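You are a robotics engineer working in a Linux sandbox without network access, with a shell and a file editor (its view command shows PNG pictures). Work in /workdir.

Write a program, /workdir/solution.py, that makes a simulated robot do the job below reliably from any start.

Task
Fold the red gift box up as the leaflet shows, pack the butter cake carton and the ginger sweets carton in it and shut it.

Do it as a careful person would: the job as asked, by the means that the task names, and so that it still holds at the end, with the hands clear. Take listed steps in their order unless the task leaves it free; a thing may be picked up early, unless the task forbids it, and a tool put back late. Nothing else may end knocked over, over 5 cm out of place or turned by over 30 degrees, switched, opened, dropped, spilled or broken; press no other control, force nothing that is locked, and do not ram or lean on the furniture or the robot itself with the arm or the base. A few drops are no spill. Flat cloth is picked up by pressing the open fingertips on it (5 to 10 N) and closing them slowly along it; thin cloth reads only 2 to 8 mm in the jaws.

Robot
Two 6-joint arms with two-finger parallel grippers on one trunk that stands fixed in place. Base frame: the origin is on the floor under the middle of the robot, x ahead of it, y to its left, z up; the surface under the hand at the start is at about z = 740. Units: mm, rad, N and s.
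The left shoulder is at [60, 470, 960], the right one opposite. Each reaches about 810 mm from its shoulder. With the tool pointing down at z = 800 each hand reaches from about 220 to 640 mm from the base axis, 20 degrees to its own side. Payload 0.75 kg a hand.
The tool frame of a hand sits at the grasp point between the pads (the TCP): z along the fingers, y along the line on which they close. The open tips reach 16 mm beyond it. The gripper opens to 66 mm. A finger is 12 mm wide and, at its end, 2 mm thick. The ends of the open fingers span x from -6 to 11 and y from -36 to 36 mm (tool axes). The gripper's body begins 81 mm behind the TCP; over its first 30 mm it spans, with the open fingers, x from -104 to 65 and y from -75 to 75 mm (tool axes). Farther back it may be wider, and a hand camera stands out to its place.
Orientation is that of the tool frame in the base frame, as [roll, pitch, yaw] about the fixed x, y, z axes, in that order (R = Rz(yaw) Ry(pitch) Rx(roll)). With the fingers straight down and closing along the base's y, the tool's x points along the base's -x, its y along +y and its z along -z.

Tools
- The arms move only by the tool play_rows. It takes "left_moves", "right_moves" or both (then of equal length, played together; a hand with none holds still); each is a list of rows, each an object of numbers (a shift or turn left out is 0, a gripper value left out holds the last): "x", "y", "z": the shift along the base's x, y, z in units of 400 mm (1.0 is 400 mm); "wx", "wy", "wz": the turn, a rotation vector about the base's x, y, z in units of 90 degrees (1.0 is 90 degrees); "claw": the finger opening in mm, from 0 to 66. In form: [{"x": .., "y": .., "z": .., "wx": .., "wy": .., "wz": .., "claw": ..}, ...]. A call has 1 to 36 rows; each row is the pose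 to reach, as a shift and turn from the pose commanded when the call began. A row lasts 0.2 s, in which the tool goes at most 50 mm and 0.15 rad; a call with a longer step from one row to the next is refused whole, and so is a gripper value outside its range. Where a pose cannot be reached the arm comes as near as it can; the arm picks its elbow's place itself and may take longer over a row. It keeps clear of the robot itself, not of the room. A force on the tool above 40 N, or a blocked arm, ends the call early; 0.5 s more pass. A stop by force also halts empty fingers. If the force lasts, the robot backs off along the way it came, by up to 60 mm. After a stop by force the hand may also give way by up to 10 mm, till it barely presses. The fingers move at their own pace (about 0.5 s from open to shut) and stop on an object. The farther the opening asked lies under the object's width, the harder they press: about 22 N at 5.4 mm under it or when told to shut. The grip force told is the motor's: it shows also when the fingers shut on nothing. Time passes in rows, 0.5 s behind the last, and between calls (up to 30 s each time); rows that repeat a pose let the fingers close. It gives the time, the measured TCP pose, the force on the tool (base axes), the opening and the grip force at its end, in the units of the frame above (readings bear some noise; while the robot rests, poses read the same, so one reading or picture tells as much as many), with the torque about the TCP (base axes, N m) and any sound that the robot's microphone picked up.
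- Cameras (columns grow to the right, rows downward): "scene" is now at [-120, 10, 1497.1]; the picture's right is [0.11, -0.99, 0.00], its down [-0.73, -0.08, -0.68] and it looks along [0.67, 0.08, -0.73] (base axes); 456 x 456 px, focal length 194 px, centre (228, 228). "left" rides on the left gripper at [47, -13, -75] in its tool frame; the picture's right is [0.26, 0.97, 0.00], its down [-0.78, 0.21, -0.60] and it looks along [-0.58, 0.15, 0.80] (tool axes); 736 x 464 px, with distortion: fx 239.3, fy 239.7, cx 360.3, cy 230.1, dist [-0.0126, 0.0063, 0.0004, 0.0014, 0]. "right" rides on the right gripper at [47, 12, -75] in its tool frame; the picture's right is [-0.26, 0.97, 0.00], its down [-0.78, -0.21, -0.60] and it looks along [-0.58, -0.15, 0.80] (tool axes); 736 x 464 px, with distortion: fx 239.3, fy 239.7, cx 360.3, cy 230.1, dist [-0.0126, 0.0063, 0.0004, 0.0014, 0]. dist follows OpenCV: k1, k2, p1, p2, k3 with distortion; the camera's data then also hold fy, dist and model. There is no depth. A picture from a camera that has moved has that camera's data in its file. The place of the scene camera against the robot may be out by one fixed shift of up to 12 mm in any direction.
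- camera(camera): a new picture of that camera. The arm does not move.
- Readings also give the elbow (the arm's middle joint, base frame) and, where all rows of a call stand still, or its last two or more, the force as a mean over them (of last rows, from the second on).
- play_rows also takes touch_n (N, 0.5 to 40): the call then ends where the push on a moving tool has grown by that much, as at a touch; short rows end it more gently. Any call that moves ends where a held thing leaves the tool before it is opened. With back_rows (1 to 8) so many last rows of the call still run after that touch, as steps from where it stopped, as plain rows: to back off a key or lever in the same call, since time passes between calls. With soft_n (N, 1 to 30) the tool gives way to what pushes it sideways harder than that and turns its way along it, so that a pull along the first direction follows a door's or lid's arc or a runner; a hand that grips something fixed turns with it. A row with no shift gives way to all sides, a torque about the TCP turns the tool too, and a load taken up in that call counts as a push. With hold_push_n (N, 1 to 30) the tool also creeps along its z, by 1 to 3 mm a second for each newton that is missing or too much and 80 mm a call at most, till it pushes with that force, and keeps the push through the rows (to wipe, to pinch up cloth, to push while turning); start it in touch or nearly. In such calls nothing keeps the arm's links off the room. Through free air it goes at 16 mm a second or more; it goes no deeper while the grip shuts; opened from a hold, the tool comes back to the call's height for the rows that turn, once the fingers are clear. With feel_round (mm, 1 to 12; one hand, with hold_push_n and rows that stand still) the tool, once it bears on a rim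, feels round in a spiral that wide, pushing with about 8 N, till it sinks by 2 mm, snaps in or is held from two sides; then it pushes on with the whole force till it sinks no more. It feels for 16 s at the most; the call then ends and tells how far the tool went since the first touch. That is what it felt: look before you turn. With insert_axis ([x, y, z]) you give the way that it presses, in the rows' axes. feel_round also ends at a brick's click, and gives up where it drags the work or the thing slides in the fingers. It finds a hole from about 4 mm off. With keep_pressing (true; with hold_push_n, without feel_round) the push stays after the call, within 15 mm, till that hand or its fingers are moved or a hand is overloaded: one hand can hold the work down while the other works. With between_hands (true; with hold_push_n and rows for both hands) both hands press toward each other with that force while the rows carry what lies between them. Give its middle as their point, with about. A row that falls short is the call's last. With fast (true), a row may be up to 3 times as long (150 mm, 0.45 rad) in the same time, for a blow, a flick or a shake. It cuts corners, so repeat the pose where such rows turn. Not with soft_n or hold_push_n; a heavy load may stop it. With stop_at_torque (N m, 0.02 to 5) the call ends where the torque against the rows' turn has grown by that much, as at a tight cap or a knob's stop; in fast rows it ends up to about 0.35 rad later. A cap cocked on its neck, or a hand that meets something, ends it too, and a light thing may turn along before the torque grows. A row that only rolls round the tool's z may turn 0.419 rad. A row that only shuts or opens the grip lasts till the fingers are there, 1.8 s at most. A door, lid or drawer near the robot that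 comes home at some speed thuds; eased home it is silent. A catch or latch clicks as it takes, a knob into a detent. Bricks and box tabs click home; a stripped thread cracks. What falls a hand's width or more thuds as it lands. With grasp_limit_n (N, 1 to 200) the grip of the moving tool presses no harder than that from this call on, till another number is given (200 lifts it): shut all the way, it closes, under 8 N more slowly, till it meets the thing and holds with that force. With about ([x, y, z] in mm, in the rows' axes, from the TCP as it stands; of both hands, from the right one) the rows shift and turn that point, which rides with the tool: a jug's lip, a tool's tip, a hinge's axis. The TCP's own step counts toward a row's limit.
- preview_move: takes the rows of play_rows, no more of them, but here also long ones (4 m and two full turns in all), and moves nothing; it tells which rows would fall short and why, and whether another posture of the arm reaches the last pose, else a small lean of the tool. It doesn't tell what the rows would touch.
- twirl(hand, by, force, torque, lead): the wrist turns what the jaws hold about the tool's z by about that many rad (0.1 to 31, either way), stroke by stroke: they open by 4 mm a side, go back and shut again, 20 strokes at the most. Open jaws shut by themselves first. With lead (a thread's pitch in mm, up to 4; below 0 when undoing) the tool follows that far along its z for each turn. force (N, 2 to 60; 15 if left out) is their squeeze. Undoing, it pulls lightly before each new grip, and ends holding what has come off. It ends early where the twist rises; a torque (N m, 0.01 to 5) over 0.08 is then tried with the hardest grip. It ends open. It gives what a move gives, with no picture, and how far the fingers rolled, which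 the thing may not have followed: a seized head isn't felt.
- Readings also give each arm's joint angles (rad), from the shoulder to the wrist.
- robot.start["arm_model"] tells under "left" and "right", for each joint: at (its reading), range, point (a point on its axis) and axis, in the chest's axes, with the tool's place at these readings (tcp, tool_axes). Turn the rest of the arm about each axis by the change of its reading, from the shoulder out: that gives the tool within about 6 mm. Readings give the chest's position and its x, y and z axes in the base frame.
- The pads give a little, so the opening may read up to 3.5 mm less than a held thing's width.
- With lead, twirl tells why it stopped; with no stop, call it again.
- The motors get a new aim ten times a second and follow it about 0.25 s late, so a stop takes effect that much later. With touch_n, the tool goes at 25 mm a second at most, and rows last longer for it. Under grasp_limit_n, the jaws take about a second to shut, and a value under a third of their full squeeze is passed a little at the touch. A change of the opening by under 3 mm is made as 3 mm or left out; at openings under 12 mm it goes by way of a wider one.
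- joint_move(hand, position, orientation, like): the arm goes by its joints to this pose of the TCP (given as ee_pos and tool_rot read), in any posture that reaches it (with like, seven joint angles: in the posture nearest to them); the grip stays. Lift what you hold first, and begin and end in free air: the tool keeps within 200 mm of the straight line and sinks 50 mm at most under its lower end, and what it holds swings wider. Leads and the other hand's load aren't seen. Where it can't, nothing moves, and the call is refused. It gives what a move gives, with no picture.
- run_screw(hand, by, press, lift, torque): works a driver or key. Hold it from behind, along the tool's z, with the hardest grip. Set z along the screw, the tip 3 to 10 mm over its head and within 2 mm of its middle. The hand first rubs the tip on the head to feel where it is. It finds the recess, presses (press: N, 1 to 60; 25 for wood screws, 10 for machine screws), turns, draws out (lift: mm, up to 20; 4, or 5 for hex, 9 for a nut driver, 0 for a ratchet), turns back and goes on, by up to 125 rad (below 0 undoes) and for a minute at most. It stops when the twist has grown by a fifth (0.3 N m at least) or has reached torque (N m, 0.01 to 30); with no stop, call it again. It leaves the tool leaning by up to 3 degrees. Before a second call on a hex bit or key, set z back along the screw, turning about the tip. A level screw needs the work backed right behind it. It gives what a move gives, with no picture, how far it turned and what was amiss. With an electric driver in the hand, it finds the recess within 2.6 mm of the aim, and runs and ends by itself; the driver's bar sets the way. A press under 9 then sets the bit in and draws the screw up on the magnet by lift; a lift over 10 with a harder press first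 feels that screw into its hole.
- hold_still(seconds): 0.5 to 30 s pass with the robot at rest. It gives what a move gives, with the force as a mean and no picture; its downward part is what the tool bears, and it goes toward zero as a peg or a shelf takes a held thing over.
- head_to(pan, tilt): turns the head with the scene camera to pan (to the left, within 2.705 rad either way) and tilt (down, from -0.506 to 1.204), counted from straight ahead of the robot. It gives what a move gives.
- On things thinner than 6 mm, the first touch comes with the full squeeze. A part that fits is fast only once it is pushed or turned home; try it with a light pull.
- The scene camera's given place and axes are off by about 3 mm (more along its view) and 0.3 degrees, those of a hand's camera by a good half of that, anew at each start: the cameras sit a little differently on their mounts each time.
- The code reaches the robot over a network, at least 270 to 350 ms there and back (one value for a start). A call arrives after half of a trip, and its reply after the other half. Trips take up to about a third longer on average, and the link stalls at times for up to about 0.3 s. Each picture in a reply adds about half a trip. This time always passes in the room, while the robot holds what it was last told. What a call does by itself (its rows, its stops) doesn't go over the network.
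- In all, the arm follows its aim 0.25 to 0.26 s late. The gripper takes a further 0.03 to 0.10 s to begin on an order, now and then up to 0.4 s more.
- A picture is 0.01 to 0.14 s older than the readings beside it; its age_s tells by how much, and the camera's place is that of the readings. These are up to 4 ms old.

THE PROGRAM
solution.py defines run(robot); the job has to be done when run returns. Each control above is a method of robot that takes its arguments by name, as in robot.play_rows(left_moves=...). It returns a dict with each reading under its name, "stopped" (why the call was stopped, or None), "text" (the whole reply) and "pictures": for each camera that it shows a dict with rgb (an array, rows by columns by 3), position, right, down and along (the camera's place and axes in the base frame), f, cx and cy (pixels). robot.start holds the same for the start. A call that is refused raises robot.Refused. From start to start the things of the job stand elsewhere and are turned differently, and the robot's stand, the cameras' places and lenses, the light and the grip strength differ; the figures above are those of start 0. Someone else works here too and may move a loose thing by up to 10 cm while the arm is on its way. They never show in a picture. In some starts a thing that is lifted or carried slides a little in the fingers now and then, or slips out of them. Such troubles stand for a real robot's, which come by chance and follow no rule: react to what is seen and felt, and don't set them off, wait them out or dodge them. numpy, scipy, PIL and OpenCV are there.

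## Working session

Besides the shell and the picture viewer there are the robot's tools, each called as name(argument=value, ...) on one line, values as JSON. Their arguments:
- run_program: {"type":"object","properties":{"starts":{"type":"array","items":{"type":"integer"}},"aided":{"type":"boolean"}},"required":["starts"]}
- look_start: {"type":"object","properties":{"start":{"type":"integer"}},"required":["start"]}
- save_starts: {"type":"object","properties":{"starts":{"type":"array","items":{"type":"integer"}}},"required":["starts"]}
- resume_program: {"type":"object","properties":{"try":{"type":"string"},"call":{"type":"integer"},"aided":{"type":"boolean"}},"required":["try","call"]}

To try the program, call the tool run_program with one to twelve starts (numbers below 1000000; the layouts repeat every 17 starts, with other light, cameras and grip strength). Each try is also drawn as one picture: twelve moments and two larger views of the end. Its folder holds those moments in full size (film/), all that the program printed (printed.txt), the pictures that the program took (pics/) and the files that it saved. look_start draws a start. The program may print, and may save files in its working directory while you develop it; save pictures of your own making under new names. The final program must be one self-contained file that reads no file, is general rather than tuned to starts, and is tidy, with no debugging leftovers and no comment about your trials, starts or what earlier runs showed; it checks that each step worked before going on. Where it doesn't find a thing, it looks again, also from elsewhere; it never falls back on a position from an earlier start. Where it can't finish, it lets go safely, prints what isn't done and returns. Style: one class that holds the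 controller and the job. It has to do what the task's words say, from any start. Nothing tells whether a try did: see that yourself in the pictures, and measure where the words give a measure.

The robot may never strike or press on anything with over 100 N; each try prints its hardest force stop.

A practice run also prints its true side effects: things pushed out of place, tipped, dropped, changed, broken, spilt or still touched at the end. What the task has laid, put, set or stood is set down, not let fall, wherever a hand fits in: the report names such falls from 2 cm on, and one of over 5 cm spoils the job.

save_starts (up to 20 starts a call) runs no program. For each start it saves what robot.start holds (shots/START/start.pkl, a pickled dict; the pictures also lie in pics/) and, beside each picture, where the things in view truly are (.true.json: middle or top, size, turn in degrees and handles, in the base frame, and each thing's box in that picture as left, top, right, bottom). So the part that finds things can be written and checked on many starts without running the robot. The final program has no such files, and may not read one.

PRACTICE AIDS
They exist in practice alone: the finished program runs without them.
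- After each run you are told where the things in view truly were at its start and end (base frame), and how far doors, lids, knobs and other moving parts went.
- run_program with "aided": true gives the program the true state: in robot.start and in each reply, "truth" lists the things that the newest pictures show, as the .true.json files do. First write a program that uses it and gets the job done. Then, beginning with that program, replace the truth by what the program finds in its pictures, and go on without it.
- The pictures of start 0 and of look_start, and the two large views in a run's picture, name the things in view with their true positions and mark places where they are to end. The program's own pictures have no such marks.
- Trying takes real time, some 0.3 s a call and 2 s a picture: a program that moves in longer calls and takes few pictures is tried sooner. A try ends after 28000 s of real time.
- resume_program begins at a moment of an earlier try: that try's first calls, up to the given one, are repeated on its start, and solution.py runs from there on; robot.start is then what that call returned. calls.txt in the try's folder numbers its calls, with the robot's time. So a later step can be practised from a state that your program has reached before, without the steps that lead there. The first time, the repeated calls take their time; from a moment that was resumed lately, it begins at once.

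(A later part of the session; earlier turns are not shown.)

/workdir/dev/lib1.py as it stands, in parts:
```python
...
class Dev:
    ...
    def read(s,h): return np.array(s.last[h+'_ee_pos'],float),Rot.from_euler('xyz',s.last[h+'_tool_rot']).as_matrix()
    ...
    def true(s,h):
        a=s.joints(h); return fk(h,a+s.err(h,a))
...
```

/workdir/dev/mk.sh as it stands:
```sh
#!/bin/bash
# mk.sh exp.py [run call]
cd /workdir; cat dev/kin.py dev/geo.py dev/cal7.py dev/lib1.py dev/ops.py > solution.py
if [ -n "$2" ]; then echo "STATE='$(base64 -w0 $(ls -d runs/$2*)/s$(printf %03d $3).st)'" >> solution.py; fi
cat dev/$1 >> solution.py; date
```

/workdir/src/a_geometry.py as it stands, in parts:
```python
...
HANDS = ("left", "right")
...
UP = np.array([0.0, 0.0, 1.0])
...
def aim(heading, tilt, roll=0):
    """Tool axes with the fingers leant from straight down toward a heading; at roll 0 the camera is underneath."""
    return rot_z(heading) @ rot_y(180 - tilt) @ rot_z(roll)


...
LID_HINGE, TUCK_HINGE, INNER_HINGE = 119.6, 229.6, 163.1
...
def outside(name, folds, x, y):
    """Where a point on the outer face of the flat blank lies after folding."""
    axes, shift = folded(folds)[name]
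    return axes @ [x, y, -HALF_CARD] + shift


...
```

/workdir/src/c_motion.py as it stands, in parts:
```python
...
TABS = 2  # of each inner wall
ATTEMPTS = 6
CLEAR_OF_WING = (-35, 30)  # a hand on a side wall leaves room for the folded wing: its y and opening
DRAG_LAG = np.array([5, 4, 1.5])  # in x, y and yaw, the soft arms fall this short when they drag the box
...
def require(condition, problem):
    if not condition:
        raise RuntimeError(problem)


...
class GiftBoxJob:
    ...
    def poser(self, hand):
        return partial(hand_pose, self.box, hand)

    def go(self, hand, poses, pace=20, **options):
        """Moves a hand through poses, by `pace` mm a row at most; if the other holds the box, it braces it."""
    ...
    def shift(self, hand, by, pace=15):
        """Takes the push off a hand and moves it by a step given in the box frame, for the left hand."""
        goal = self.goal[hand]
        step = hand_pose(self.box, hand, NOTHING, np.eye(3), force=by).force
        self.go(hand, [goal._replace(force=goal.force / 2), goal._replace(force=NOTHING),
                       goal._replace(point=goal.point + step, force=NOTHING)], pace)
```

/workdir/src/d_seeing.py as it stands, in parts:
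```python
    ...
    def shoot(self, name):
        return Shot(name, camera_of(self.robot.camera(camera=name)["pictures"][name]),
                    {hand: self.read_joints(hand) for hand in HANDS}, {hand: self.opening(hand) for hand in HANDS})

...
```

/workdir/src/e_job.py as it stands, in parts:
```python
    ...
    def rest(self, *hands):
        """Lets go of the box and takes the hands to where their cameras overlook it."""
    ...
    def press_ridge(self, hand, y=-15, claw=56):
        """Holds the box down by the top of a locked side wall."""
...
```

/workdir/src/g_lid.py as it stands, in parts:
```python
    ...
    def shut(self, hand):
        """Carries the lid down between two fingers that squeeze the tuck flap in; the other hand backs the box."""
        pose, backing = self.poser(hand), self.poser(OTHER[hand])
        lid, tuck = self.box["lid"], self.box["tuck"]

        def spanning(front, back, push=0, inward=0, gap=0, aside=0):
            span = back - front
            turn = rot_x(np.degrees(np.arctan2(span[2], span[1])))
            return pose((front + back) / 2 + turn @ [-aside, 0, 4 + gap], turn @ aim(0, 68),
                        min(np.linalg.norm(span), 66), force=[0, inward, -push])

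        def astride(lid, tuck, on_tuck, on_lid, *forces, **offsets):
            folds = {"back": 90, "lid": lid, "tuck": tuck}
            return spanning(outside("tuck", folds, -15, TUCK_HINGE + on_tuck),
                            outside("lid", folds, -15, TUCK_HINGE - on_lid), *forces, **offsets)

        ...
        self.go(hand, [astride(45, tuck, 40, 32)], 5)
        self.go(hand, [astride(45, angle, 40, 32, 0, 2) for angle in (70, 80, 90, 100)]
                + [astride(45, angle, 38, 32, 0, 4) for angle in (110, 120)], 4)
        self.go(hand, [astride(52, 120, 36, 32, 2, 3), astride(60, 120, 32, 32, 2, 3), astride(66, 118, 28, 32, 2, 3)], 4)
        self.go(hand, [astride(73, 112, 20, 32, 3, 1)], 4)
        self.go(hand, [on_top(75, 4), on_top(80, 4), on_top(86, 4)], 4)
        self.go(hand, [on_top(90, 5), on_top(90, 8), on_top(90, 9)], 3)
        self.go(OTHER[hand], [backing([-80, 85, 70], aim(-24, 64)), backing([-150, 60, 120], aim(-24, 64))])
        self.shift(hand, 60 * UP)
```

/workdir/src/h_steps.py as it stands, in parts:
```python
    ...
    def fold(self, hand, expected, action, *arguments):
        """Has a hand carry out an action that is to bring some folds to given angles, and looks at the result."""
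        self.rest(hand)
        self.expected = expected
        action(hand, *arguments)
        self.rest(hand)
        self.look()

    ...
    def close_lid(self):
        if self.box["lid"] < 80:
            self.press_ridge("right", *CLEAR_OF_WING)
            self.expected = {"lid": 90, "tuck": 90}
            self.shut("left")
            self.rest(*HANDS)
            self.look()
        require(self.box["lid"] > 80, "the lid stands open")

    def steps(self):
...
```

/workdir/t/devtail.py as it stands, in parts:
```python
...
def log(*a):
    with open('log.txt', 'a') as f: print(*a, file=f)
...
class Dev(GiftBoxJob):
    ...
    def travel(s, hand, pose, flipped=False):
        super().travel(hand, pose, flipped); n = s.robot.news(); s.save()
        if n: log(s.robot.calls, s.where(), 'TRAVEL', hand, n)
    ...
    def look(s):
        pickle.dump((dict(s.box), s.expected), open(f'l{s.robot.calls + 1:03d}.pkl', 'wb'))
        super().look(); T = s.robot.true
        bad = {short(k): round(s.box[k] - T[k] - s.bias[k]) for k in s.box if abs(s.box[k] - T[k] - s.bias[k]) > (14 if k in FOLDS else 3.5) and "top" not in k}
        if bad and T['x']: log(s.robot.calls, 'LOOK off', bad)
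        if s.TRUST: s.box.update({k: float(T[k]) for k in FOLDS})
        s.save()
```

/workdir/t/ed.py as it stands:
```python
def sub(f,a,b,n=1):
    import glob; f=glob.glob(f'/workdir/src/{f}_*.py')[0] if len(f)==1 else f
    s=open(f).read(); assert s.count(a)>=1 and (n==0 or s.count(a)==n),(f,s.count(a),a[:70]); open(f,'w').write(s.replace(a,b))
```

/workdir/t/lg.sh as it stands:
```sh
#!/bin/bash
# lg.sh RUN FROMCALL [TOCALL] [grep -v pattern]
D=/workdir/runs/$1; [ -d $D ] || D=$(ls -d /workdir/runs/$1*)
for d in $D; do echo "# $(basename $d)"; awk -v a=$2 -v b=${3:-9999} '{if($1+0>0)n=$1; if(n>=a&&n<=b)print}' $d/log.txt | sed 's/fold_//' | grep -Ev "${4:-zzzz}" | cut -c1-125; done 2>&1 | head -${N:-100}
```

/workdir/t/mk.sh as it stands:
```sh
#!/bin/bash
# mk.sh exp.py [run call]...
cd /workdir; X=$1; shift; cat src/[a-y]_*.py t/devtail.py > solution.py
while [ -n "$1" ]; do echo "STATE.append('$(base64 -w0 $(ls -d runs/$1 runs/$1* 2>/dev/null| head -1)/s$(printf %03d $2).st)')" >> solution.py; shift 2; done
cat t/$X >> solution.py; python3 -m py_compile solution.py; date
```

```bash
cd /workdir; cat t/common.py | cut -c1-200; cat src/b_vision.py | cut -c1-200
```

```text
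import sys,glob,pickle,json,time,os
sys.path.insert(0,'/workdir/dev')
exec(open('/workdir/src/a_geometry.py').read()+open('/workdir/src/b_vision.py').read()+open('/workdir/src/c_motion.py').read())
from sheet import sheet,gam,load
np.set_printoptions(suppress=True,linewidth=200,precision=1)
def key_of(n):
    n=n.replace('red gift box ','')
    for a,b in((' wall top',' top'),(' wall',''),(' flap',''),('lid wing','wing')): n=n.replace(a,b)
    return n
def true_state(truth,state=None):
    s=dict(state or dict.fromkeys(FOLDS,0))
    for t in truth:
        if t['name']=='red gift box': s.update(x=t['centre'][0],y=t['centre'][1],yaw=t['yaw'])
        elif 'now' in t: s[key_of(t['name'])]=t['now']
    return s
def draw(camera,shapes,zoom=1,color=(0,255,255),im=None):
    if im is None: im=cv2.resize(gam(camera.lens['rgb']),None,fx=zoom,fy=zoom,interpolation=cv2.INTER_CUBIC)
    for s in shapes:
        if depth_of(camera,s).min()>5:
            p=np.round(((project(camera,s)+.5)*zoom-.5)*16).astype(np.int32)
            cv2.polylines(im,[cv2.convexHull(p)],True,color,1,cv2.LINE_AA,4)
    return im
def rj(last,h): s=SIGN[h]; return np.array(last[h+'_joint angles'])[[0,1,3,4,5,6]]*[s,1,1,s,1,s]
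def shot_of(r): return Shot(r['cam'],camera_of(r['pic']),{h:rj(r['last'],h) for h in HANDS},{h:r['last'][h+'_gripper_width'] for h in HANDS})
def view_of(r,off,make=card_view): return make(*developed(shot_of(r),off))
import zlib
def st(run,n): return pickle.loads(zlib.decompress(open(sorted(glob.glob(f'/workdir/runs/{run}*'))[0]+f'/s{n:03d}.st','rb').read()))
def looks(run,pat='p*'):
    G=[]
    for r in load(run,pat):
        if not r['offsets']['left'].any(): continue
        r['n']=int(r['file'][1:4])
        if G and G[-1][-1]['n']==r['n']-1 and r['cam']!='scene': G[-1].append(r)
        else: G.append([r])
    return G
def short(k): return k[0].upper() if ' ' not in k and k in PANELS else k if ' ' not in k else ''.join(w[0] for w in k.split())
def shot(v,shapes):
    c=v.camera; z=1 if 'dist' in c.lens else 4; im=gam(c.lens['rgb']); u=~v.thing&~v.clear; im[u]=im[u]//2+np.uint8([0,0,80]); im=draw(c,shapes,z,im=cv2.resize(im,None,fx=z,fy=z))
    if z>1: x,y=(project(c,np.array([400,0,780]))*z).astype(int); im=im[y-232:y+232,x-368:x+368]
    return im
# ---------------------------------------------------------------- pictures

Camera = namedtuple("Camera", "lens position axes")

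# What a picture says about a thing: its colour's strength, where it is, and where it surely is not.
View = namedtuple("View", "camera tint thing clear")


def camera_of(picture):
    u, _, v = np.linalg.svd(np.array([picture["right"], picture["down"], picture["along"]]).T)
    return Camera(picture, np.array(picture["position"], float), u @ v)


def nudged(camera, change):
    return Camera(camera.lens, camera.position + change[:3], to_matrix(np.radians(change[3:])) @ camera.axes)


def difference(camera, other):
    return np.r_[camera.position - other.position, np.degrees(to_vector(camera.axes @ other.axes.T))]


def depth_of(camera, points):
    return (points - camera.position) @ camera.axes[:, 2]


def project(camera, points):
    lens, local = camera.lens, (points - camera.position) @ camera.axes
    x, y = (local[..., i] / np.maximum(local[..., 2], 2) for i in (0, 1))
    if "dist" in lens:
        k1, k2, p1, p2, k3 = lens["dist"]
        r = np.minimum(x * x + y * y, 5)
        gain = 1 + r * (k1 + r * (k2 + r * k3)) + 2 * np.clip(p1 * y + p2 * x, -0.02, 0.02)
        x, y = x * gain + p2 * r, y * gain + p1 * r
    return np.stack([lens["cx"] + lens["f"] * x, lens["cy"] + lens.get("fy", lens["f"]) * y], -1) - 0.5


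def silhouette(camera, shapes, shrink=1):
    """Mask of convex point sets as a camera sees them."""
    height, width = camera.lens["rgb"].shape[:2]
    mask = np.zeros((height // shrink, width // shrink), np.uint8)
    points = np.vstack(shapes)
    pixels = np.round(((project(camera, points) + 0.5) / shrink - 0.5) * 16).astype(np.int32)
    cuts = np.cumsum([len(shape) for shape in shapes])[:-1]
    for shape, ahead in zip(np.split(pixels, cuts), np.split(depth_of(camera, points) > 8, cuts)):
        if ahead.sum() > 2:
            cv2.fillConvexPoly(mask, cv2.convexHull(shape[ahead]), 1, shift=4)
    return mask


def grown(mask, pixels):
    return cv2.dilate(mask.astype(np.uint8), cv2.getStructuringElement(cv2.MORPH_ELLIPSE, (2 * pixels + 1,) * 2)) > 0


def sample(image, pixels, how=cv2.INTER_NEAREST):
    pixels = pixels.astype(np.float32)
    return cv2.remap(image.astype(np.float32), pixels[..., 0], pixels[..., 1], how)


def balanced(rgb):
    """The picture's channels, scaled so that the wooden table top reads 1 in each."""
    image = rgb.astype(np.float32)
    r, g, b = image.transpose(2, 0, 1)
    wood = (g > 60) & (r > 1.02 * g) & (r < 1.5 * g) & (b > 0.55 * g) & (b < 0.88 * g) & (r < 253)
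    level = np.median(image[wood], 0) if wood.sum() > 500 else np.array([190, 160, 120], np.float32)
    return (image / level).transpose(2, 0, 1)


def card_view(camera, hidden):
    r, g, b = balanced(camera.lens["rgb"])
    redness = (r - g) / (r + g + 0.12)
    card = (redness > 0.24) & ~hidden
    return View(camera, r - g, card, (redness < 0.14) & (g > 0.22) & ~hidden)


def misfit(views, shapes_of, shrink):
    """A cost of a state: the area where its shapes cover clear ground, less that where they cover the thing."""
    scores = []
    for view in views:
        scale = shrink if "dist" in view.camera.lens else 1
        score = view.clear.astype(np.float32) - view.thing
        size = (score.shape[1] // scale, score.shape[0] // scale)
        scores.append((view.camera, scale, cv2.resize(score, size, interpolation=cv2.INTER_AREA)))

    def cost(state):
        shapes = shapes_of(state)
        return sum(score[silhouette(camera, shapes, scale) > 0].sum() for camera, scale, score in scores)
    return cost


def descend(cost, state, steps):
    """Lowers a cost by trying steps of one value of the state after another."""
    best = cost(state)
    for scale in (1, 1, 0.5, 0.5, 0.25, 0.25):
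        for key, step in steps.items():
            for trial in [{**state, key: state[key] + n * step * scale} for n in (-1, 1, -2, 2, -3, 3)]:
                value = cost(trial) if key not in PANELS or -30 <= trial[key] <= 135 else np.inf
                if value < best - 3:
                    best, state = value, trial
    return state


def edge_offsets(view, pixels, normals, reach):
    """How far along each normal the card's edge lies in the picture, and whether one was found."""
    steps = np.arange(-reach - 3, reach + 3.1, 0.5)
    line = pixels[:, None] + normals[:, None] * steps[:, None]
    card, clear = sample(view.thing, line) > 0, sample(view.clear, line) > 0
    tint = sample(view.tint, line, cv2.INTER_LINEAR)
    crossing = card[:, :-12] & card[:, 2:-10] & clear[:, 10:-2] & clear[:, 12:]
    fall = np.where(crossing, tint[:, 4:-8] - tint[:, 8:-4], -1) / (1 + (steps[6:-6] / (reach + 3)) ** 2)
    best, rows = fall.argmax(1), np.arange(len(pixels))
    profile = tint[rows[:, None], best[:, None] + np.arange(13)]
    inner, outer = profile[:, :2].mean(1, keepdims=True), profile[:, -2:].mean(1, keepdims=True)
    covered = np.clip((profile - outer) / np.maximum(inner - outer, 1e-3), -0.2, 1.2)
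    return steps[best + 6] + (covered.sum(1) - 6.5) * 0.5, fall[rows, best] > 0


def edge_equations(view, camera, state, reach):
    """The outline samples found in a view: their numbers, places, pixel gradients and pixel misses."""
    points, axes = rim(state)
    facing = np.sign(((camera.position - points) * axes[..., 2]).sum(1))
    points = points + HALF_CARD * facing[:, None] * axes[..., 2]
    outward = np.einsum("nij,nj->ni", axes, RIM_NORMAL)
    pixels = project(camera, points)
    slopes = np.stack([project(camera, points + step) - pixels for step in 0.1 * np.eye(3)], -1) / 0.1
    tangents = np.einsum("nij,nj->ni", slopes, np.cross(axes[..., 2], outward))
    normals = tangents[:, ::-1] * [1, -1] / (np.linalg.norm(tangents, axis=1, keepdims=True) + 1e-9)
    normals *= np.sign(np.einsum("ni,nij,nj->n", normals, slopes, outward))[:, None]
    covered = sample(silhouette(camera, box_shapes(state)), pixels[:, None] + normals[:, None] * [[2.5], [4], [-2.5]])
    offsets, found = edge_offsets(view, pixels, normals, reach)
    used = np.flatnonzero(found & (covered == [0, 0, 1]).all(1) & (depth_of(camera, points) > 30))
    return used, points[used], np.einsum("ni,nij->nj", normals, slopes)[used], offsets[used]


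def fit_outline(views, guess, spread, camera_spread, reaches):
    """Fits the box's state and the cameras' poses to the card's outline.

    Returns the state, the cameras, and the information matrix of the fitted values and then the poses.
    """
    keys, state, cameras = list(spread), dict(guess), [view.camera for view in views]
    weight = 1 / np.r_[list(spread.values()), np.tile(np.repeat(camera_spread, 3), len(views))] ** 2
    for reach in reaches:
        moved = np.concatenate([[state[key] - guess[key] for key in keys]]
                               + [difference(camera, view.camera) for camera, view in zip(cameras, views)])
        information, pull = np.diag(weight), -weight * moved
        origin = rim(state)[0]
        motions = [(rim({**state, key: state[key] + 0.1})[0] - origin) / 0.1 for key in keys]
        for number, (view, camera) in enumerate(zip(views, cameras)):
            span = reach if "dist" in camera.lens else max(2, reach // 3)
            used, points, gradients, misses = edge_equations(view, camera, state, span)
            rows, first = np.zeros((len(used), len(weight))), len(keys) + 6 * number
            for column, motion in enumerate(motions):
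                rows[:, column] = (gradients * motion[used]).sum(1)
            rows[:, first:first + 6] = -np.c_[gradients, np.radians(np.cross(points - camera.position, gradients))]
            noise = 0.4 ** 2 + 0.5 ** 2 * (gradients ** 2).sum(1)
            trust = 0.25 / noise / (1 + misses ** 2 / (2 * noise + (span / 4) ** 2)) ** 2
            information += rows.T @ (rows * trust[:, None])
            pull += rows.T @ (trust * misses)
        change = np.linalg.solve(information, pull)
        state.update({key: state[key] + step for key, step in zip(keys, change)})
        cameras = [nudged(camera, step) for camera, step in zip(cameras, change[len(keys):].reshape(-1, 6))]
    return state, cameras, information


def agreement(views, shapes):
    """The share of the shapes' visible area that shows the thing's colour, in the view where it is least."""
    masks = [silhouette(view.camera, shapes) > 0 for view in views]
    counts = [(view.thing[mask].sum(), view.clear[mask].sum()) for view, mask in zip(views, masks)]
    return min([right / (right + wrong) for right, wrong in counts if right + wrong > 40], default=0)


def fit_box(views, guesses, folds):
    """The box's place and some of its folds, and how well the views agree; a later guess has to be clearly better."""
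    cost, state = misfit(views, box_shapes, 2), None
    for guess in guesses:
        elsewhere = search_table(views[0], box_shapes, guess, guess["yaw"] + np.arange(-48, 49, 8))
        trial = descend(cost, min(guess, elsewhere, key=cost), {"x": 5, "y": 5, "yaw": 2, **dict.fromkeys(folds, 12)})
        if state is None or cost(trial) < cost(state) - 45:
            state = trial
    spread = {"x": 8, "y": 8, "yaw": 4, **{name: 10 if name in folds else 3 for name in FOLDS}}
    state, cameras, _ = fit_outline(views, state, spread, (0.5, 0.1), (12, 8, 6, 4, 3))
    fit = agreement([view._replace(camera=camera) for view, camera in zip(views, cameras)], box_shapes(state))
    return {key: state[key] for key in ("x", "y", "yaw", *folds)}, fit


CARTON_WIDTH = 48
CARTONS = {"butter cake": (110, CARTON_WIDTH, 20), "ginger sweets": (85, CARTON_WIDTH, 18)}


def carton_shapes(carton):
    length, width, height = CARTONS[carton["name"]]
    block = corners((-length / 2, length / 2), (-width / 2, width / 2), (0, height))
    return [block @ rot_z(carton["yaw"]).T + [carton["x"], carton["y"], TABLE + carton["z"]]]


def carton_tint(name, rgb):
    """Near 1 on the butter cake carton's yellow or the ginger sweets carton's pink, near 0 on wood and labels."""
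    r, g, b = balanced(cv2.GaussianBlur(rgb, (3, 3), 0.6)) + 0.1
    if name == "butter cake":
        return np.clip((1 - b / g) / 0.6, 0, 1)
    return np.clip((1 - g / np.minimum(r, b)) / 0.25, 0, 1)


def fit_carton(name, camera, hidden, level=0, least=0.45):
    """Finds a carton at some height over the table by the coloured rim round its label; None if it isn't seen."""
    length, width, height = CARTONS[name]
    cell, top = 1.5, TABLE + level + height
    half = int(1.3 * (camera.position[2] - top) / cell)
    steps = np.arange(-half, half + 1) * cell
    plane = np.stack(np.meshgrid(camera.position[0] + steps, camera.position[1] + steps, [top]), -1)[:, :, 0]
    tint = sample(carton_tint(name, camera.lens["rgb"]) * ~hidden, project(camera, plane), cv2.INTER_LINEAR)
    best, found = least, None
    for yaw in range(0, 180, 2):
        turn = cv2.getRotationMatrix2D((half, half), yaw, 1)
        turned = cv2.warpAffine(tint, turn, tint.shape)
        bands = [cv2.blur(turned, (int(length / cell) - 9 | 1, 3)), cv2.blur(turned, (3, int(width / cell) - 9 | 1))]
        sides = [np.roll(band, sign * round((size / 2 - 2.8) / cell), axis)
                 - np.roll(band, sign * round((size / 2 - 9) / cell), axis)
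                 for axis, (band, size) in enumerate(zip(bands, (width, length))) for sign in (1, -1)]
        weakest = np.min([cv2.dilate(side, None) for side in sides], 0)
        _, score, _, (column, row) = cv2.minMaxLoc(sum(sides) / 4 + weakest)
        if score > best:
            x, y = camera.position[:2] + [steps[column], steps[row]] @ turn[:, :2]
            best, found = score, {"name": name, "x": x, "y": y, "z": level, "yaw": yaw}
    return found


# A map of the table top from above.
CELL = 4
GROUND = np.stack(np.meshgrid(np.arange(120, 840, CELL), np.arange(-700, 700, CELL), [TABLE], indexing="ij"), -1)[:, :, 0]


def ground_mask(shapes):
    mask = np.zeros(GROUND.shape[:2], np.uint8)
    for shape in shapes:
        cells = (shape[:, 1::-1] - GROUND[0, 0, 1::-1]) / CELL
        cv2.fillConvexPoly(mask, cv2.convexHull(np.round(cells * 16).astype(np.int32)), 1, shift=4)
    return mask > 0


def bare_table(camera, hidden):
    """Map of where the wooden table top is seen."""
    r, g, b = balanced(cv2.blur(camera.lens["rgb"], (5, 5))) + 0.05
    wood = (np.abs(r / g - 1.03) < 0.15) & (np.abs(b / g - 0.94) < 0.24) & (g > 0.3) & ~hidden
    return sample(wood, project(camera, GROUND)) > 0


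def search_table(view, shapes_of, state, yaws):
    """Finds the place and turn on the table at which a thing best explains a view from afar."""
    pixels, eye = project(view.camera, GROUND), view.camera.position
    score = sample(view.thing, pixels) - sample(view.clear, pixels)
    anchor = np.array(GROUND.shape[:2]) // 2
    middle, found = GROUND[tuple(anchor)], []
    for yaw in yaws:
        shapes = shapes_of({**state, "x": middle[0], "y": middle[1], "yaw": yaw})
        stamp = ground_mask([eye + (s - eye) * (TABLE - eye[2]) / (s[:, 2:] - eye[2]) for s in shapes])
        match = cv2.filter2D(score, -1, stamp.astype(np.float32), anchor=(int(anchor[1]), int(anchor[0])),
                             borderType=cv2.BORDER_CONSTANT)
        x, y, _ = GROUND[np.unravel_index(match.argmax(), match.shape)]
        found.append((match.max(), x, y, yaw))
    return {**state, **dict(zip(("x", "y", "yaw"), max(found)[1:]))}


# ---------------------------------------------------------------- calibration

# How far off the readings may be: an arm's six joints, then its camera's shift and turn; the scene camera's alone.
ARM_SPREAD = np.repeat([2, 2, 1.8, 0.17], 3)
SCENE_SPREAD = np.repeat([8, 0.4], 3)

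# A picture with its camera's pose as the robot tells it, and the arms' joint readings and openings.
Shot = namedtuple("Shot", "name told joints claws")

# A shot's camera pose as the flat blank shows it.
Sighting = namedtuple("Sighting", "shot seen weight")


def corrected(shot, offsets):
    """A camera's true pose, given the offsets of its arm's joints and of its mount."""
    name, camera = shot.name, shot.told
    if name not in HANDS:
        return nudged(camera, offsets[name])
    tcp, axes = forward(name, shot.joints[name])
    mount = nudged(Camera(camera.lens, (camera.position - tcp) @ axes, axes.T @ camera.axes), offsets[name][6:])
    tcp, axes = forward(name, shot.joints[name] + np.radians(offsets[name][:6]))
    return Camera(camera.lens, tcp + axes @ mount.position, axes @ mount.axes)


def developed(shot, offsets):
    """A shot's true camera, and the pixels that the robot itself hides."""
    camera = corrected(shot, offsets)
    hulls = [hull for hand in HANDS
             for hull in arm_hulls(hand, shot.joints[hand] + np.radians(offsets[hand][:6]), shot.claws[hand])]
    if shot.name in HANDS:
        return camera, grown(silhouette(camera, hulls), 4)
    return camera, grown(silhouette(camera, hulls + [PLATFORM]), 1)


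def sight(shot, offsets, blank):
    """Locates a camera by the flat blank's outline; None if too little of it fits."""
    view = card_view(*developed(shot, offsets))
    _, (seen,), information = fit_outline([view], blank, {}, (20, 3), (36, 24, 16, 10, 6, 4, 3, 3))
    if agreement([view._replace(camera=seen)], box_shapes(blank)) < 0.93:
        return None
    noise = np.linalg.inv(information) + np.diag(np.repeat([0.3, 0.05], 3)) ** 2
    return Sighting(shot, seen, np.linalg.cholesky(np.linalg.inv(noise)).T)


def fit_offsets(shots, offsets, blank):
    """Better offsets and a better place of the blank to explain some shots of it, and how many shots they explain."""
    sightings = list(filter(None, (sight(shot, offsets, blank) for shot in shots)))
    spread = np.r_[ARM_SPREAD, ARM_SPREAD, SCENE_SPREAD, 30, 30, 5]
    middle = np.array([blank["x"], blank["y"], TABLE])

    def offsets_of(values):
        return dict(zip((*HANDS, "scene"), np.split(values, [12, 24, 30])))

    def misses(values):
        shift, turn = np.r_[values[30:32], 0], rot_z(values[32])
        return np.concatenate([values / spread] + [
            weight @ difference(corrected(shot, offsets_of(values)),
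                                Camera(None, turn @ (seen.position - middle) + middle + shift, turn @ seen.axes))
            for shot, seen, weight in sightings])

    fit = least_squares(misses, np.zeros(len(spread)), x_scale=spread, loss="soft_l1", f_scale=2, ftol=1e-4)
    place = {key: blank[key] + change for key, change in zip(("x", "y", "yaw"), fit.x[30:])}
    explained = np.abs(fit.fun[len(spread):]).reshape(-1, 6).max(1) < 6
    return offsets_of(fit.x), {**blank, **place}, explained.sum()
```

```bash
cd /workdir; cat > /tmp/q.py <<'E'
import sys,glob,pickle,zlib
sys.path.insert(0,'t')
from common import *
for d in sorted(glob.glob('runs/076_*')+glob.glob('runs/079_*')):
    f=sorted(glob.glob(d+'/s[0-9]*.st'))[-1]
    a,b=pickle.loads(zlib.decompress(open(f,'rb').read()))
    print(d,f[-8:],{k:(round(float(a['box'][k]),1),round(b['true'][k],1)) for k in ('lid','tuck','x','y','yaw')})
E
python3 /tmp/q.py
```

```text
runs/076_start103 /s561.st {'lid': (86.8, 91.2), 'tuck': (83.0, 88.4), 'x': (363.8, 362.0), 'y': (1.8, 4.0), 'yaw': (-88.7, -88.0)}
runs/076_start107 /s557.st {'lid': (87.3, 91.5), 'tuck': (83.7, 88.1), 'x': (366.5, 370.0), 'y': (-2.9, -4.0), 'yaw': (-88.8, -89.0)}
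runs/076_start108 /s585.st {'lid': (87.1, 91.3), 'tuck': (90.1, 88.3), 'x': (384.3, 388.0), 'y': (-7.6, -12.0), 'yaw': (-95.5, -97.0)}
runs/076_start109 /s524.st {'lid': (86.8, 91.2), 'tuck': (83.6, 88.4), 'x': (365.4, 362.0), 'y': (-3.1, -5.0), 'yaw': (-85.4, -86.0)}
runs/076_start110 /s540.st {'lid': (87.0, 91.2), 'tuck': (83.7, 88.4), 'x': (365.1, 369.0), 'y': (0.6, -2.0), 'yaw': (-87.3, -87.0)}
runs/076_start111 /s532.st {'lid': (87.1, 91.5), 'tuck': (83.9, 88.1), 'x': (362.2, 364.0), 'y': (1.7, 7.0), 'yaw': (-88.4, -87.0)}
runs/076_start113 /s652.st {'lid': (86.6, 91.2), 'tuck': (81.5, 88.4), 'x': (380.6, 379.0), 'y': (-0.6, 1.0), 'yaw': (-89.8, -90.0)}
runs/076_start115 /s554.st {'lid': (87.0, 91.2), 'tuck': (82.9, 88.4), 'x': (362.3, 361.0), 'y': (-3.5, -1.0), 'yaw': (-85.7, -86.0)}
runs/076_start117 /s548.st {'lid': (87.1, 91.5), 'tuck': (82.3, 88.1), 'x': (361.6, 364.0), 'y': (4.7, 2.0), 'yaw': (-85.2, -85.0)}
runs/079_start204 /s542.st {'lid': (83.9, 83.5), 'tuck': (82.7, 95.5), 'x': (369.9, 373.0), 'y': (3.8, 2.0), 'yaw': (-87.4, -87.0)}
runs/079_start206 /s546.st {'lid': (86.7, 91.3), 'tuck': (82.7, 88.3), 'x': (374.3, 376.0), 'y': (6.8, 8.0), 'yaw': (-88.6, -89.0)}
runs/079_start207 /s558.st {'lid': (86.0, 89.0), 'tuck': (83.1, 90.6), 'x': (365.7, 369.0), 'y': (2.9, 7.0), 'yaw': (-86.7, -87.0)}
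runs/079_start208 /s587.st {'lid': (87.0, 91.5), 'tuck': (82.5, 88.1), 'x': (371.6, 373.0), 'y': (2.8, 2.0), 'yaw': (-87.2, -87.0)}
runs/079_start214 /s595.st {'lid': (87.2, 91.4), 'tuck': (82.3, 88.2), 'x': (362.1, 362.0), 'y': (7.5, 3.0), 'yaw': (-87.3, -88.0)}
runs/079_start216 /s550.st {'lid': (86.3, 88.6), 'tuck': (83.1, 91.0), 'x': (371.0, 372.0), 'y': (-1.3, -3.0), 'yaw': (-87.1, -88.0)}
runs/079_start218 /s537.st {'lid': (86.8, 91.3), 'tuck': (83.6, 88.3), 'x': (362.3, 360.0), 'y': (-0.4, 0.0), 'yaw': (-86.9, -87.0)}
runs/079_start220 /s550.st {'lid': (87.3, 91.5), 'tuck': (82.9, 88.1), 'x': (363.0, 361.0), 'y': (-0.8, -3.0), 'yaw': (-86.9, -87.0)}
runs/079_start345 /s568.st {'lid': (84.3, 83.8), 'tuck': (82.8, 95.3), 'x': (370.9, 375.0), 'y': (3.3, 3.0), 'yaw': (-87.2, -88.0)}
runs/079_start348 /s549.st {'lid': (86.7, 89.9), 'tuck': (82.9, 89.7), 'x': (365.5, 369.0), 'y': (-2.9, -5.0), 'yaw': (-87.2, -87.0)}
runs/079_start351 /s556.st {'lid': (86.9, 91.4), 'tuck': (82.9, 88.2), 'x': (364.0, 362.0), 'y': (5.9, 8.0), 'yaw': (-87.5, -88.0)}
runs/079_start353 /s529.st {'lid': (87.1, 91.5), 'tuck': (82.9, 88.1), 'x': (367.1, 365.0), 'y': (8.5, 11.0), 'yaw': (-89.6, -89.0)}
```

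```bash
cd /workdir; cat > /tmp/q.py <<'E'
import sys,glob,pickle,zlib
sys.path.insert(0,'t')
from common import *
for d in sorted(glob.glob('runs/076_*')+glob.glob('runs/079_*')):
    S=[pickle.loads(zlib.decompress(open(f,'rb').read())) for f in sorted(glob.glob(d+'/s[0-9]*.st'))[-130:]]
    T=[b['true'] for a,b in S]; i=[k for k,(a,b) in enumerate(S) if a['finished']>=19][0]
    print(d[5:],S[i][1]['calls'],'lid',T[-1]['lid'],'maxT before',max(t['tuck'] for t in T[:i]),'rest',T[i]['tuck'],'maxT',max(t['tuck'] for t in T[i:]),'wings',T[i]['left wing'],T[i]['right wing'],'end',T[-1]['left wing'],T[-1]['right wing'],'F,B',T[-1]['front'],T[-1]['back'])
E
python3 /tmp/q.py; t/lg.sh 079_start204 495 522; cat t/x5.py t/x6.py | cut -c1-200
```

```text
076_start103 535 lid 91.2 maxT before 116.7 rest 59.9 maxT 130.8 wings 92.7 92.9 end 92.6 92.8 F,B 89.2 91.2
076_start107 532 lid 91.5 maxT before 118.2 rest 60.3 maxT 131.4 wings 92.2 91.9 end 92.1 91.8 F,B 89.3 90.9
076_start108 560 lid 91.3 maxT before 118.0 rest 60.5 maxT 130.8 wings 92.4 91.7 end 92.4 91.6 F,B 89.3 91.1
076_start109 498 lid 91.2 maxT before 119.0 rest 60.7 maxT 131.2 wings 91.9 91.4 end 91.8 91.3 F,B 89.2 91.2
076_start110 514 lid 91.2 maxT before 117.8 rest 60.0 maxT 130.4 wings 90.9 92.0 end 90.8 92.0 F,B 89.2 91.2
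076_start111 507 lid 91.5 maxT before 116.8 rest 59.4 maxT 129.2 wings 92.6 91.5 end 92.6 91.5 F,B 89.3 90.9
076_start113 626 lid 91.2 maxT before 117.1 rest 59.8 maxT 133.0 wings 91.6 92.5 end 91.5 92.5 F,B 89.2 91.2
076_start115 528 lid 91.2 maxT before 117.0 rest 59.9 maxT 127.6 wings 91.5 91.2 end 91.4 91.1 F,B 89.2 91.2
076_start117 523 lid 91.5 maxT before 116.9 rest 59.8 maxT 130.4 wings 92.6 91.6 end 92.5 91.5 F,B 89.3 90.9
079_start204 513 lid 83.5 maxT before 116.7 rest 59.6 maxT 133.3 wings 92.3 91.1 end 92.2 91.0 F,B 89.3 90.9
079_start206 519 lid 91.3 maxT before 117.6 rest 60.0 maxT 128.4 wings 91.8 92.1 end 91.8 92.0 F,B 89.3 91.1
079_start207 529 lid 89.0 maxT before 117.5 rest 60.3 maxT 132.5 wings 94.2 91.4 end 94.1 91.3 F,B 89.4 90.9
079_start208 560 lid 91.5 maxT before 117.6 rest 60.0 maxT 130.6 wings 92.5 92.3 end 92.4 92.3 F,B 89.4 90.9
079_start214 568 lid 91.4 maxT before 116.9 rest 60.0 maxT 130.5 wings 93.9 91.9 end 93.8 91.9 F,B 89.3 91.0
079_start216 523 lid 88.6 maxT before 117.7 rest 60.2 maxT 132.1 wings 92.9 93.0 end 92.8 92.9 F,B 89.4 90.9
079_start218 512 lid 91.3 maxT before 117.7 rest 60.3 maxT 133.0 wings 92.9 92.1 end 92.8 92.0 F,B 89.3 91.1
079_start220 525 lid 91.5 maxT before 117.4 rest 60.3 maxT 131.2 wings 92.1 92.8 end 92.0 92.8 F,B 89.3 90.9
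079_start345 539 lid 83.8 maxT before 117.0 rest 59.7 maxT 131.5 wings 92.7 91.8 end 92.6 91.8 F,B 89.3 90.9
079_start348 522 lid 89.9 maxT before 117.5 rest 59.9 maxT 133.2 wings 91.4 91.4 end 91.3 91.4 F,B 89.3 90.9
079_start351 531 lid 91.4 maxT before 116.6 rest 59.3 maxT 128.0 wings 92.8 92.5 end 92.8 92.4 F,B 89.3 91.0
079_start353 502 lid 91.5 maxT before 116.8 rest 60.0 maxT 129.3 wings 92.2 92.1 end 92.1 92.0 F,B 89.4 90.9
# 079_start204
498 wing L -126,74,128 e-2,0,-1 F-4,-7,5 c8 | 
499 wing L -83,14,128 e0,0,0 F-8,-6,5 c50 | L=2 lw=93 yaw=-86
500 wing L -47,45,128 e-1,1,0 F-6,-9,5 c18 | B=90 L=-5 lw=163
501 wing L -49,49,123 e-2,0,-5 F6,8,-2 c7 | L=2 lw=172
502 wing L -153,17,125 e0,-1,-2 F3,6,-9 c46 | L=-1 lw=92
507 == fold the left wing 977 T=60 lt=94 li=86 rt=94 ri=86 x=374 yaw=-86
514 shut L -15,60,192 e0,0,-1 F-7,-9,2 c30 | 
515 shut L -18,21,170 e-3,1,-4 F6,10,-3 c30 | L=17 T=66
516 shut L -16,4,158 e-1,1,-3 F4,9,-2 c30 | L=27 T=74
517 shut R -77,-39,82 e2,-3,-3 F3,7,-10 c30 | 
518 shut R -8,70,53 e-3,0,-2 F-10,-17,6 c0 | 
519 shut R -7,60,46 e-2,-1,-9 F9,19,-8 c0 | 
520 shut L -16,-21,137 e-1,1,0 F5,7,-3 c37 | L=43
521 shut L -16,-27,131 e-1,1,2 F5,7,-4 c63 | T=70
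522 shut L -17,-9,121 e-2,8,4 F2,0,6 c38 | L=37 T=130 y=2 yaw=-88
class Drop(Dev):
    DROPS = DROPS_
    def go(s, hand, poses, pace=20, **o):
        if pace == 35 and s.carrying and s.DROPS:
            d = s.DROPS.pop(0)
            if d:
                P = [s.goal[hand]] + poses; k = int(d); p = between(P[k], P[k + 1], d - k)
                super().go(hand, poses[:k] + [p], pace); super().go(hand, [p._replace(claw=60)] * 3); super().go(hand, [p._replace(claw=24)] * 3)
                raise RuntimeError('forced drop')
        super().go(hand, poses, pace, **o)
def run(robot):
    j = Drop(robot); j.clicks = 0; j.finished += 1
    j.box.update({k: 90 for k in FOLDS if k not in ('lid', 'tuck') and 'wing' not in k}); j.loose.clear(); j.expected = {}
    try: j.run()
    except SystemExit: pass
class Drop(Dev):
    DROPS = [0.6, 0, 1.9]
    def go(s, hand, poses, pace=20, **o):
        if pace == 35 and s.carrying and s.DROPS:
            d = s.DROPS.pop(0)
            if d:
                P = [s.goal[hand]] + poses; k = int(d); p = between(P[k], P[k + 1], d - k)
                super().go(hand, poses[:k] + [p], pace); super().go(hand, [p._replace(claw=60)] * 3); super().go(hand, [p._replace(claw=24)] * 3)
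                raise RuntimeError('forced drop')
        super().go(hand, poses, pace, **o)
def run(robot):
    j = Drop(robot); j.clicks = 0; j.finished += 1
    j.box.update({k: 90 for k in FOLDS if k not in ('lid', 'tuck') and 'wing' not in k}); j.loose.clear(); j.expected = {}
    try: j.run()
    except SystemExit: pass
```

```bash
cd /workdir; cp -r src keep/src079; cat t/ed.py; cat t/x4.py; cat > /tmp/e.py <<'E'
import sys; sys.path.insert(0,'/workdir/t')
from ed import sub
sub('g','''        self.go(hand, [astride(45, angle, 40, 32, 0, 2) for angle in (70, 80, 90, 100)]
                + [astride(45, angle, 38, 32, 0, 4) for angle in (110, 120)], 4)
        self.go(hand, [astride(52, 120, 36, 32, 2, 3), astride(60, 120, 32, 32, 2, 3), astride(66, 118, 28, 32, 2, 3)], 4)
        self.go(hand, [astride(73, 112, 20, 32, 3, 1)], 4)
''','''        self.go(hand, [astride(45, angle, 40, 32, 0, 2) for angle in (70, 80, 90, 100)] + [astride(45, 106, 38, 32, 0, 4)], 4)
        self.go(hand, [astride(52, 107, 36, 32, 2, 3)], 4)
        self.go(hand, [astride(60, 106, 32, 32, 2, 3)], 4)
        self.go(hand, [astride(66, 103, 28, 32, 2, 3)], 4)
        self.go(hand, [astride(73, 98, 20, 32, 3, 1)], 4)
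''')
E
python3 /tmp/e.py; cat > t/x7.py <<'E'
def run(robot):
    j = Dev(robot); j.run()
    for _ in range(2): j.robot.hold_still(seconds=15); j.shoot('scene'); log('wait', j.robot.true['lid'], j.box['lid'])
E
t/mk.sh x7.py 079_start204 513
```

```text
def sub(f,a,b,n=1):
    import glob; f=glob.glob(f'/workdir/src/{f}_*.py')[0] if len(f)==1 else f
    s=open(f).read(); assert s.count(a)>=1 and (n==0 or s.count(a)==n),(f,s.count(a),a[:70]); open(f,'w').write(s.replace(a,b))
def run(robot):
    try: Dev(robot).run()
    except SystemExit: pass
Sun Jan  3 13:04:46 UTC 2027
```

resume_program(try="079_start204", call=513, aided=true)

```text
start 204: the program ran to its end; ended at 1080 s after 34 calls; force stops 0; side effects: none; picture: runs/080_start204/film.png
truly, at the start (base frame, mm): red gift box middle [357.0, -31.0, 741.0], turned -112.0 degrees; butter cake carton middle [430.0, 350.0, 750.0], turned -140.0 degrees; red gift box inside top [361.0, -33.0, 743.0], turned -112.0 degrees; ginger sweets carton middle [431.0, -326.0, 749.0], turned 28.0 degrees; red gift box left inner wall middle [428.0, 149.0, 741.0], turned to 0.0 degrees (shut 90.0, open 0.0); red gift box left wall top middle [416.0, 118.0, 741.0], turned to 0.0 degrees (shut 90.0, open 0.0); red gift box left outer wall middle [403.0, 85.0, 741.0], turned to -0.0 degrees (shut 90.0, open 0.0); red gift box left front ear middle [319.0, 108.0, 741.0], turned to -0.0 degrees (shut 90.0, open 0.0); red gift box left back ear middle [480.0, 44.0, 741.0], turned to 0.0 degrees (shut 90.0, open 0.0); red gift box right back ear middle [395.0, -170.0, 741.0], turned to 0.0 degrees (shut 90.0, open 0.0); red gift box right lid wing middle [481.0, -193.0, 741.0], turned to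 0.0 degrees (shut 90.0, open 0.0); red gift box right wall top middle [298.0, -180.0, 741.0], turned to 0.0 degrees (shut 90.0, open 0.0); red gift box right outer wall middle [311.0, -147.0, 741.0], turned to -0.0 degrees (shut 90.0, open 0.0); red gift box right inner wall middle [285.0, -212.0, 741.0], turned to 0.0 degrees (shut 90.0, open 0.0); red gift box front wall middle [275.0, 1.0, 741.0], turned to 0.0 degrees (shut 90.0, open 0.0); red gift box back wall middle [439.0, -64.0, 741.0], turned to -0.0 degrees (shut 90.0, open 0.0)
truly, at the end (base frame, mm): red gift box left wall top middle [369.0, 92.0, 804.0], turned to 93.6 degrees (shut 90.0, open 0.0); red gift box right wall top middle [378.0, -89.0, 804.0], turned to 93.0 degrees (shut 90.0, open 0.0); red gift box left outer wall middle [369.0, 95.0, 773.0], turned to 89.6 degrees (shut 90.0, open 0.0); red gift box left inner wall middle [370.0, 88.0, 773.0], turned to 85.7 degrees (shut 90.0, open 0.0); red gift box left lid wing middle [371.0, 83.0, 779.0], turned to 92.2 degrees (shut 90.0, open 0.0); red gift box right outer wall middle [378.0, -92.0, 773.0], turned to 89.6 degrees (shut 90.0, open 0.0); red gift box right inner wall middle [378.0, -85.0, 773.0], turned to 86.3 degrees (shut 90.0, open 0.0); red gift box right lid wing middle [379.0, -80.0, 779.0], turned to 91.0 degrees (shut 90.0, open 0.0); red gift box lid middle [374.0, 1.0, 802.0], turned to 91.5 degrees (shut 90.0, open 0.0); green toddler t-shirt middle [400.0, 569.0, 762.0], its own corners (two of the hem, then the upper outer ends) [[445.0, 514.0, 756.0], [414.0, 516.0, 741.0], [428.0, 573.0, 741.0], [296.0, 516.0, 741.0]], the middle of its top edge [384.0, 604.0, 744.0], 23% lying open; red gift box back wall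 middle [430.0, 4.0, 773.0], turned to 90.9 degrees (shut 90.0, open 0.0); red gift box front wall middle [317.0, -1.0, 773.0], turned to 89.3 degrees (shut 90.0, open 0.0)
truly, parts that move: red gift box left inner wall turns from 90 (shut) to 0 (open) degrees: 0 at the start, 0 to 110.4 on the way, 85.7 at the end; red gift box left wall top turns from 90 (shut) to 0 (open) degrees: 0 at the start, 0 to 97.8 on the way, 93.6 at the end; red gift box left outer wall turns from 90 (shut) to 0 (open) degrees: -0 at the start, -0 to 92 on the way, 89.6 at the end; red gift box left front ear turns from 90 (shut) to 0 (open) degrees: -0 at the start, -22.5 to 172 on the way, 89.5 at the end; red gift box left back ear turns from 90 (shut) to 0 (open) degrees: 0 at the start, -22.7 to 172 on the way, 89.5 at the end; red gift box right back ear turns from 90 (shut) to 0 (open) degrees: 0 at the start, -7.8 to 162.5 on the way, 89.5 at the end; red gift box right lid wing turns from 90 (shut) to 0 (open) degrees: 0 at the start, -6 to 172 on the way, 91 at the end; red gift box right wall top turns from 90 (shut) to 0 (open) degrees: 0 at the start, 0 to 98.3 on the way, 93 at the end
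The box is folded, packed and shut.
```

```bash
cd /workdir; t/lg.sh 080 0
```

```text
# 080_start204
515 shut L -15,60,192 e0,0,-1 F-7,-8,2 c30 | 
516 shut L -18,22,169 e-3,2,-4 F7,10,-3 c30 | L=18 T=62
517 shut L -16,4,159 e-1,1,-3 F5,8,-3 c30 | L=28 T=69
518 shut R -78,-39,81 e1,-3,-4 F4,7,-10 c30 | 
519 shut R -7,70,54 e-2,0,-1 F-9,-16,5 c0 | 
520 shut R -7,60,46 e-2,-1,-9 F10,18,-9 c0 | 
521 shut L -15,-23,134 e0,-1,-3 F6,7,-4 c36 | L=45 T=73
522 shut L -16,-28,128 e-1,0,-1 F5,7,-4 c63 | T=70
523 shut L -17,-16,123 e-2,4,4 F2,-2,5 c44 | L=40 T=114
524 shut L -18,-19,112 e-3,7,2 F2,1,8 c42 | L=46 T=119 y=2
525 !! play_rows ['stopped in row 3 (left hand): the held thing left the tool; the commanded pose is now the measured one']
527 shut L -18,-26,101 e-3,4,0 F3,0,8 c41 | L=57
528 shut L -18,-30,92 e-3,4,-2 F-3,-2,10 c40 | L=65 T=116 yaw=-88
529 shut L -16,-33,83 e-1,4,-3 F-8,-6,7 c39 | L=74 T=113 y=0
530 shut L -16,-45,74 e-1,0,-6 F-3,-2,7 c49 | L=91 T=88 y=2
531 shut L -15,-45,73 e0,1,-1 F-9,-7,19 c48 | 
532 shut R -151,60,114 e-1,0,-6 F4,13,-6 c0 | 
533 shut L -16,-49,131 e-1,-3,-3 F7,6,-7 c46 | 
543 == shut the lid 1044 lt=94 li=86 rt=93 ri=86 x=374 yaw=-87
wait 91.5 86.66514434033294
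wait 91.5 86.66514434033294
```

```bash
cd /workdir; cat > /tmp/e.py <<'E'
import sys; sys.path.insert(0,'/workdir/t')
from ed import sub
sub('g','''        self.go(hand, [astride(52, 107, 36, 32, 2, 3)], 4)
        self.go(hand, [astride(60, 106, 32, 32, 2, 3)], 4)
        self.go(hand, [astride(66, 103, 28, 32, 2, 3)], 4)
''','''        self.go(hand, [astride(52, 107, 36, 32, 2, 3), astride(60, 106, 32, 32, 2, 3), astride(66, 104, 28, 32, 2, 3)], 4)
''')
sub('g','''        """Carries the lid down between two fingers that squeeze the tuck flap in; the other hand backs the box."""
''','''        """Carries the lid down between two fingers that squeeze the tuck flap in; the other hand backs the box.

        The flap is bent only as far as it must be to pass the front wall, since its spring is what keeps the lid down.
        """
''')
sub('g','''        self.shift(hand, 60 * UP)
''','''        self.shift(hand, 60 * UP)
        self.rest(*HANDS)

    def press_lid(self, hand):
        """Presses a lid home whose flap is tucked in already."""
        pose = self.poser(hand)

        def at(lid, push=0, height=0):
            point = outside("lid", {"back": 90, "lid": lid}, -15, TUCK_HINGE - 22)
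            return pose(point + (3 + height) * UP, aim(0, 45), force=-push * UP)

        self.travel(hand, at(self.box["lid"], height=50))
        self.go(hand, [at(self.box["lid"], height=12)])
        self.go(hand, [at(self.box["lid"], 2), at(88, 4), at(91, 8)], 4)
        self.shift(hand, 60 * UP)
''')
sub('h','''        if self.box["lid"] < 80:
            self.press_ridge("right", *CLEAR_OF_WING)
            self.expected = {"lid": 90, "tuck": 90}
            self.shut("left")
            self.rest(*HANDS)
            self.look()
        require(self.box["lid"] > 80, "the lid stands open")
''','''        home = {"lid": 90, "tuck": 90}
        if self.box["lid"] < LID_TUCKED:
            self.press_ridge("right", *CLEAR_OF_WING)
            self.fold("left", home, self.shut)
        elif self.box["lid"] < LID_HOME:
            self.fold("left", home, self.press_lid)
        require(self.box["lid"] >= LID_HOME, "the lid is not down")
''')
sub('c','''ATTEMPTS = 6
''','''LID_TUCKED, LID_HOME = 66, 85.3  # from these angles on, the flap is behind the front wall and the lid looks flush
ATTEMPTS = 6
''')
E
python3 /tmp/e.py; cat > t/x8.py <<'E'
class Bad(Dev):
    n = 0
    def go(s, hand, poses, pace=20, **o):
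        if sys._getframe(1).f_code.co_name == 'shut' and pace in (3, 4):
            if s.attempt == 0: poses = [p._replace(claw=66, point=p.point - [8, 0, 0]) for p in poses]
            if s.attempt == 1:
                s.n += 1
                if s.n == 4: raise RuntimeError('forced stop')
        super().go(hand, poses, pace, **o)
def run(robot):
    j = Bad(robot); j.run()
    for _ in range(1): j.robot.hold_still(seconds=15); j.shoot('scene'); log('wait', j.robot.true['lid'], j.box['lid'])
E
t/mk.sh x8.py 079_start204 513
```

```text
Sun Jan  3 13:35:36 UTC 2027
```

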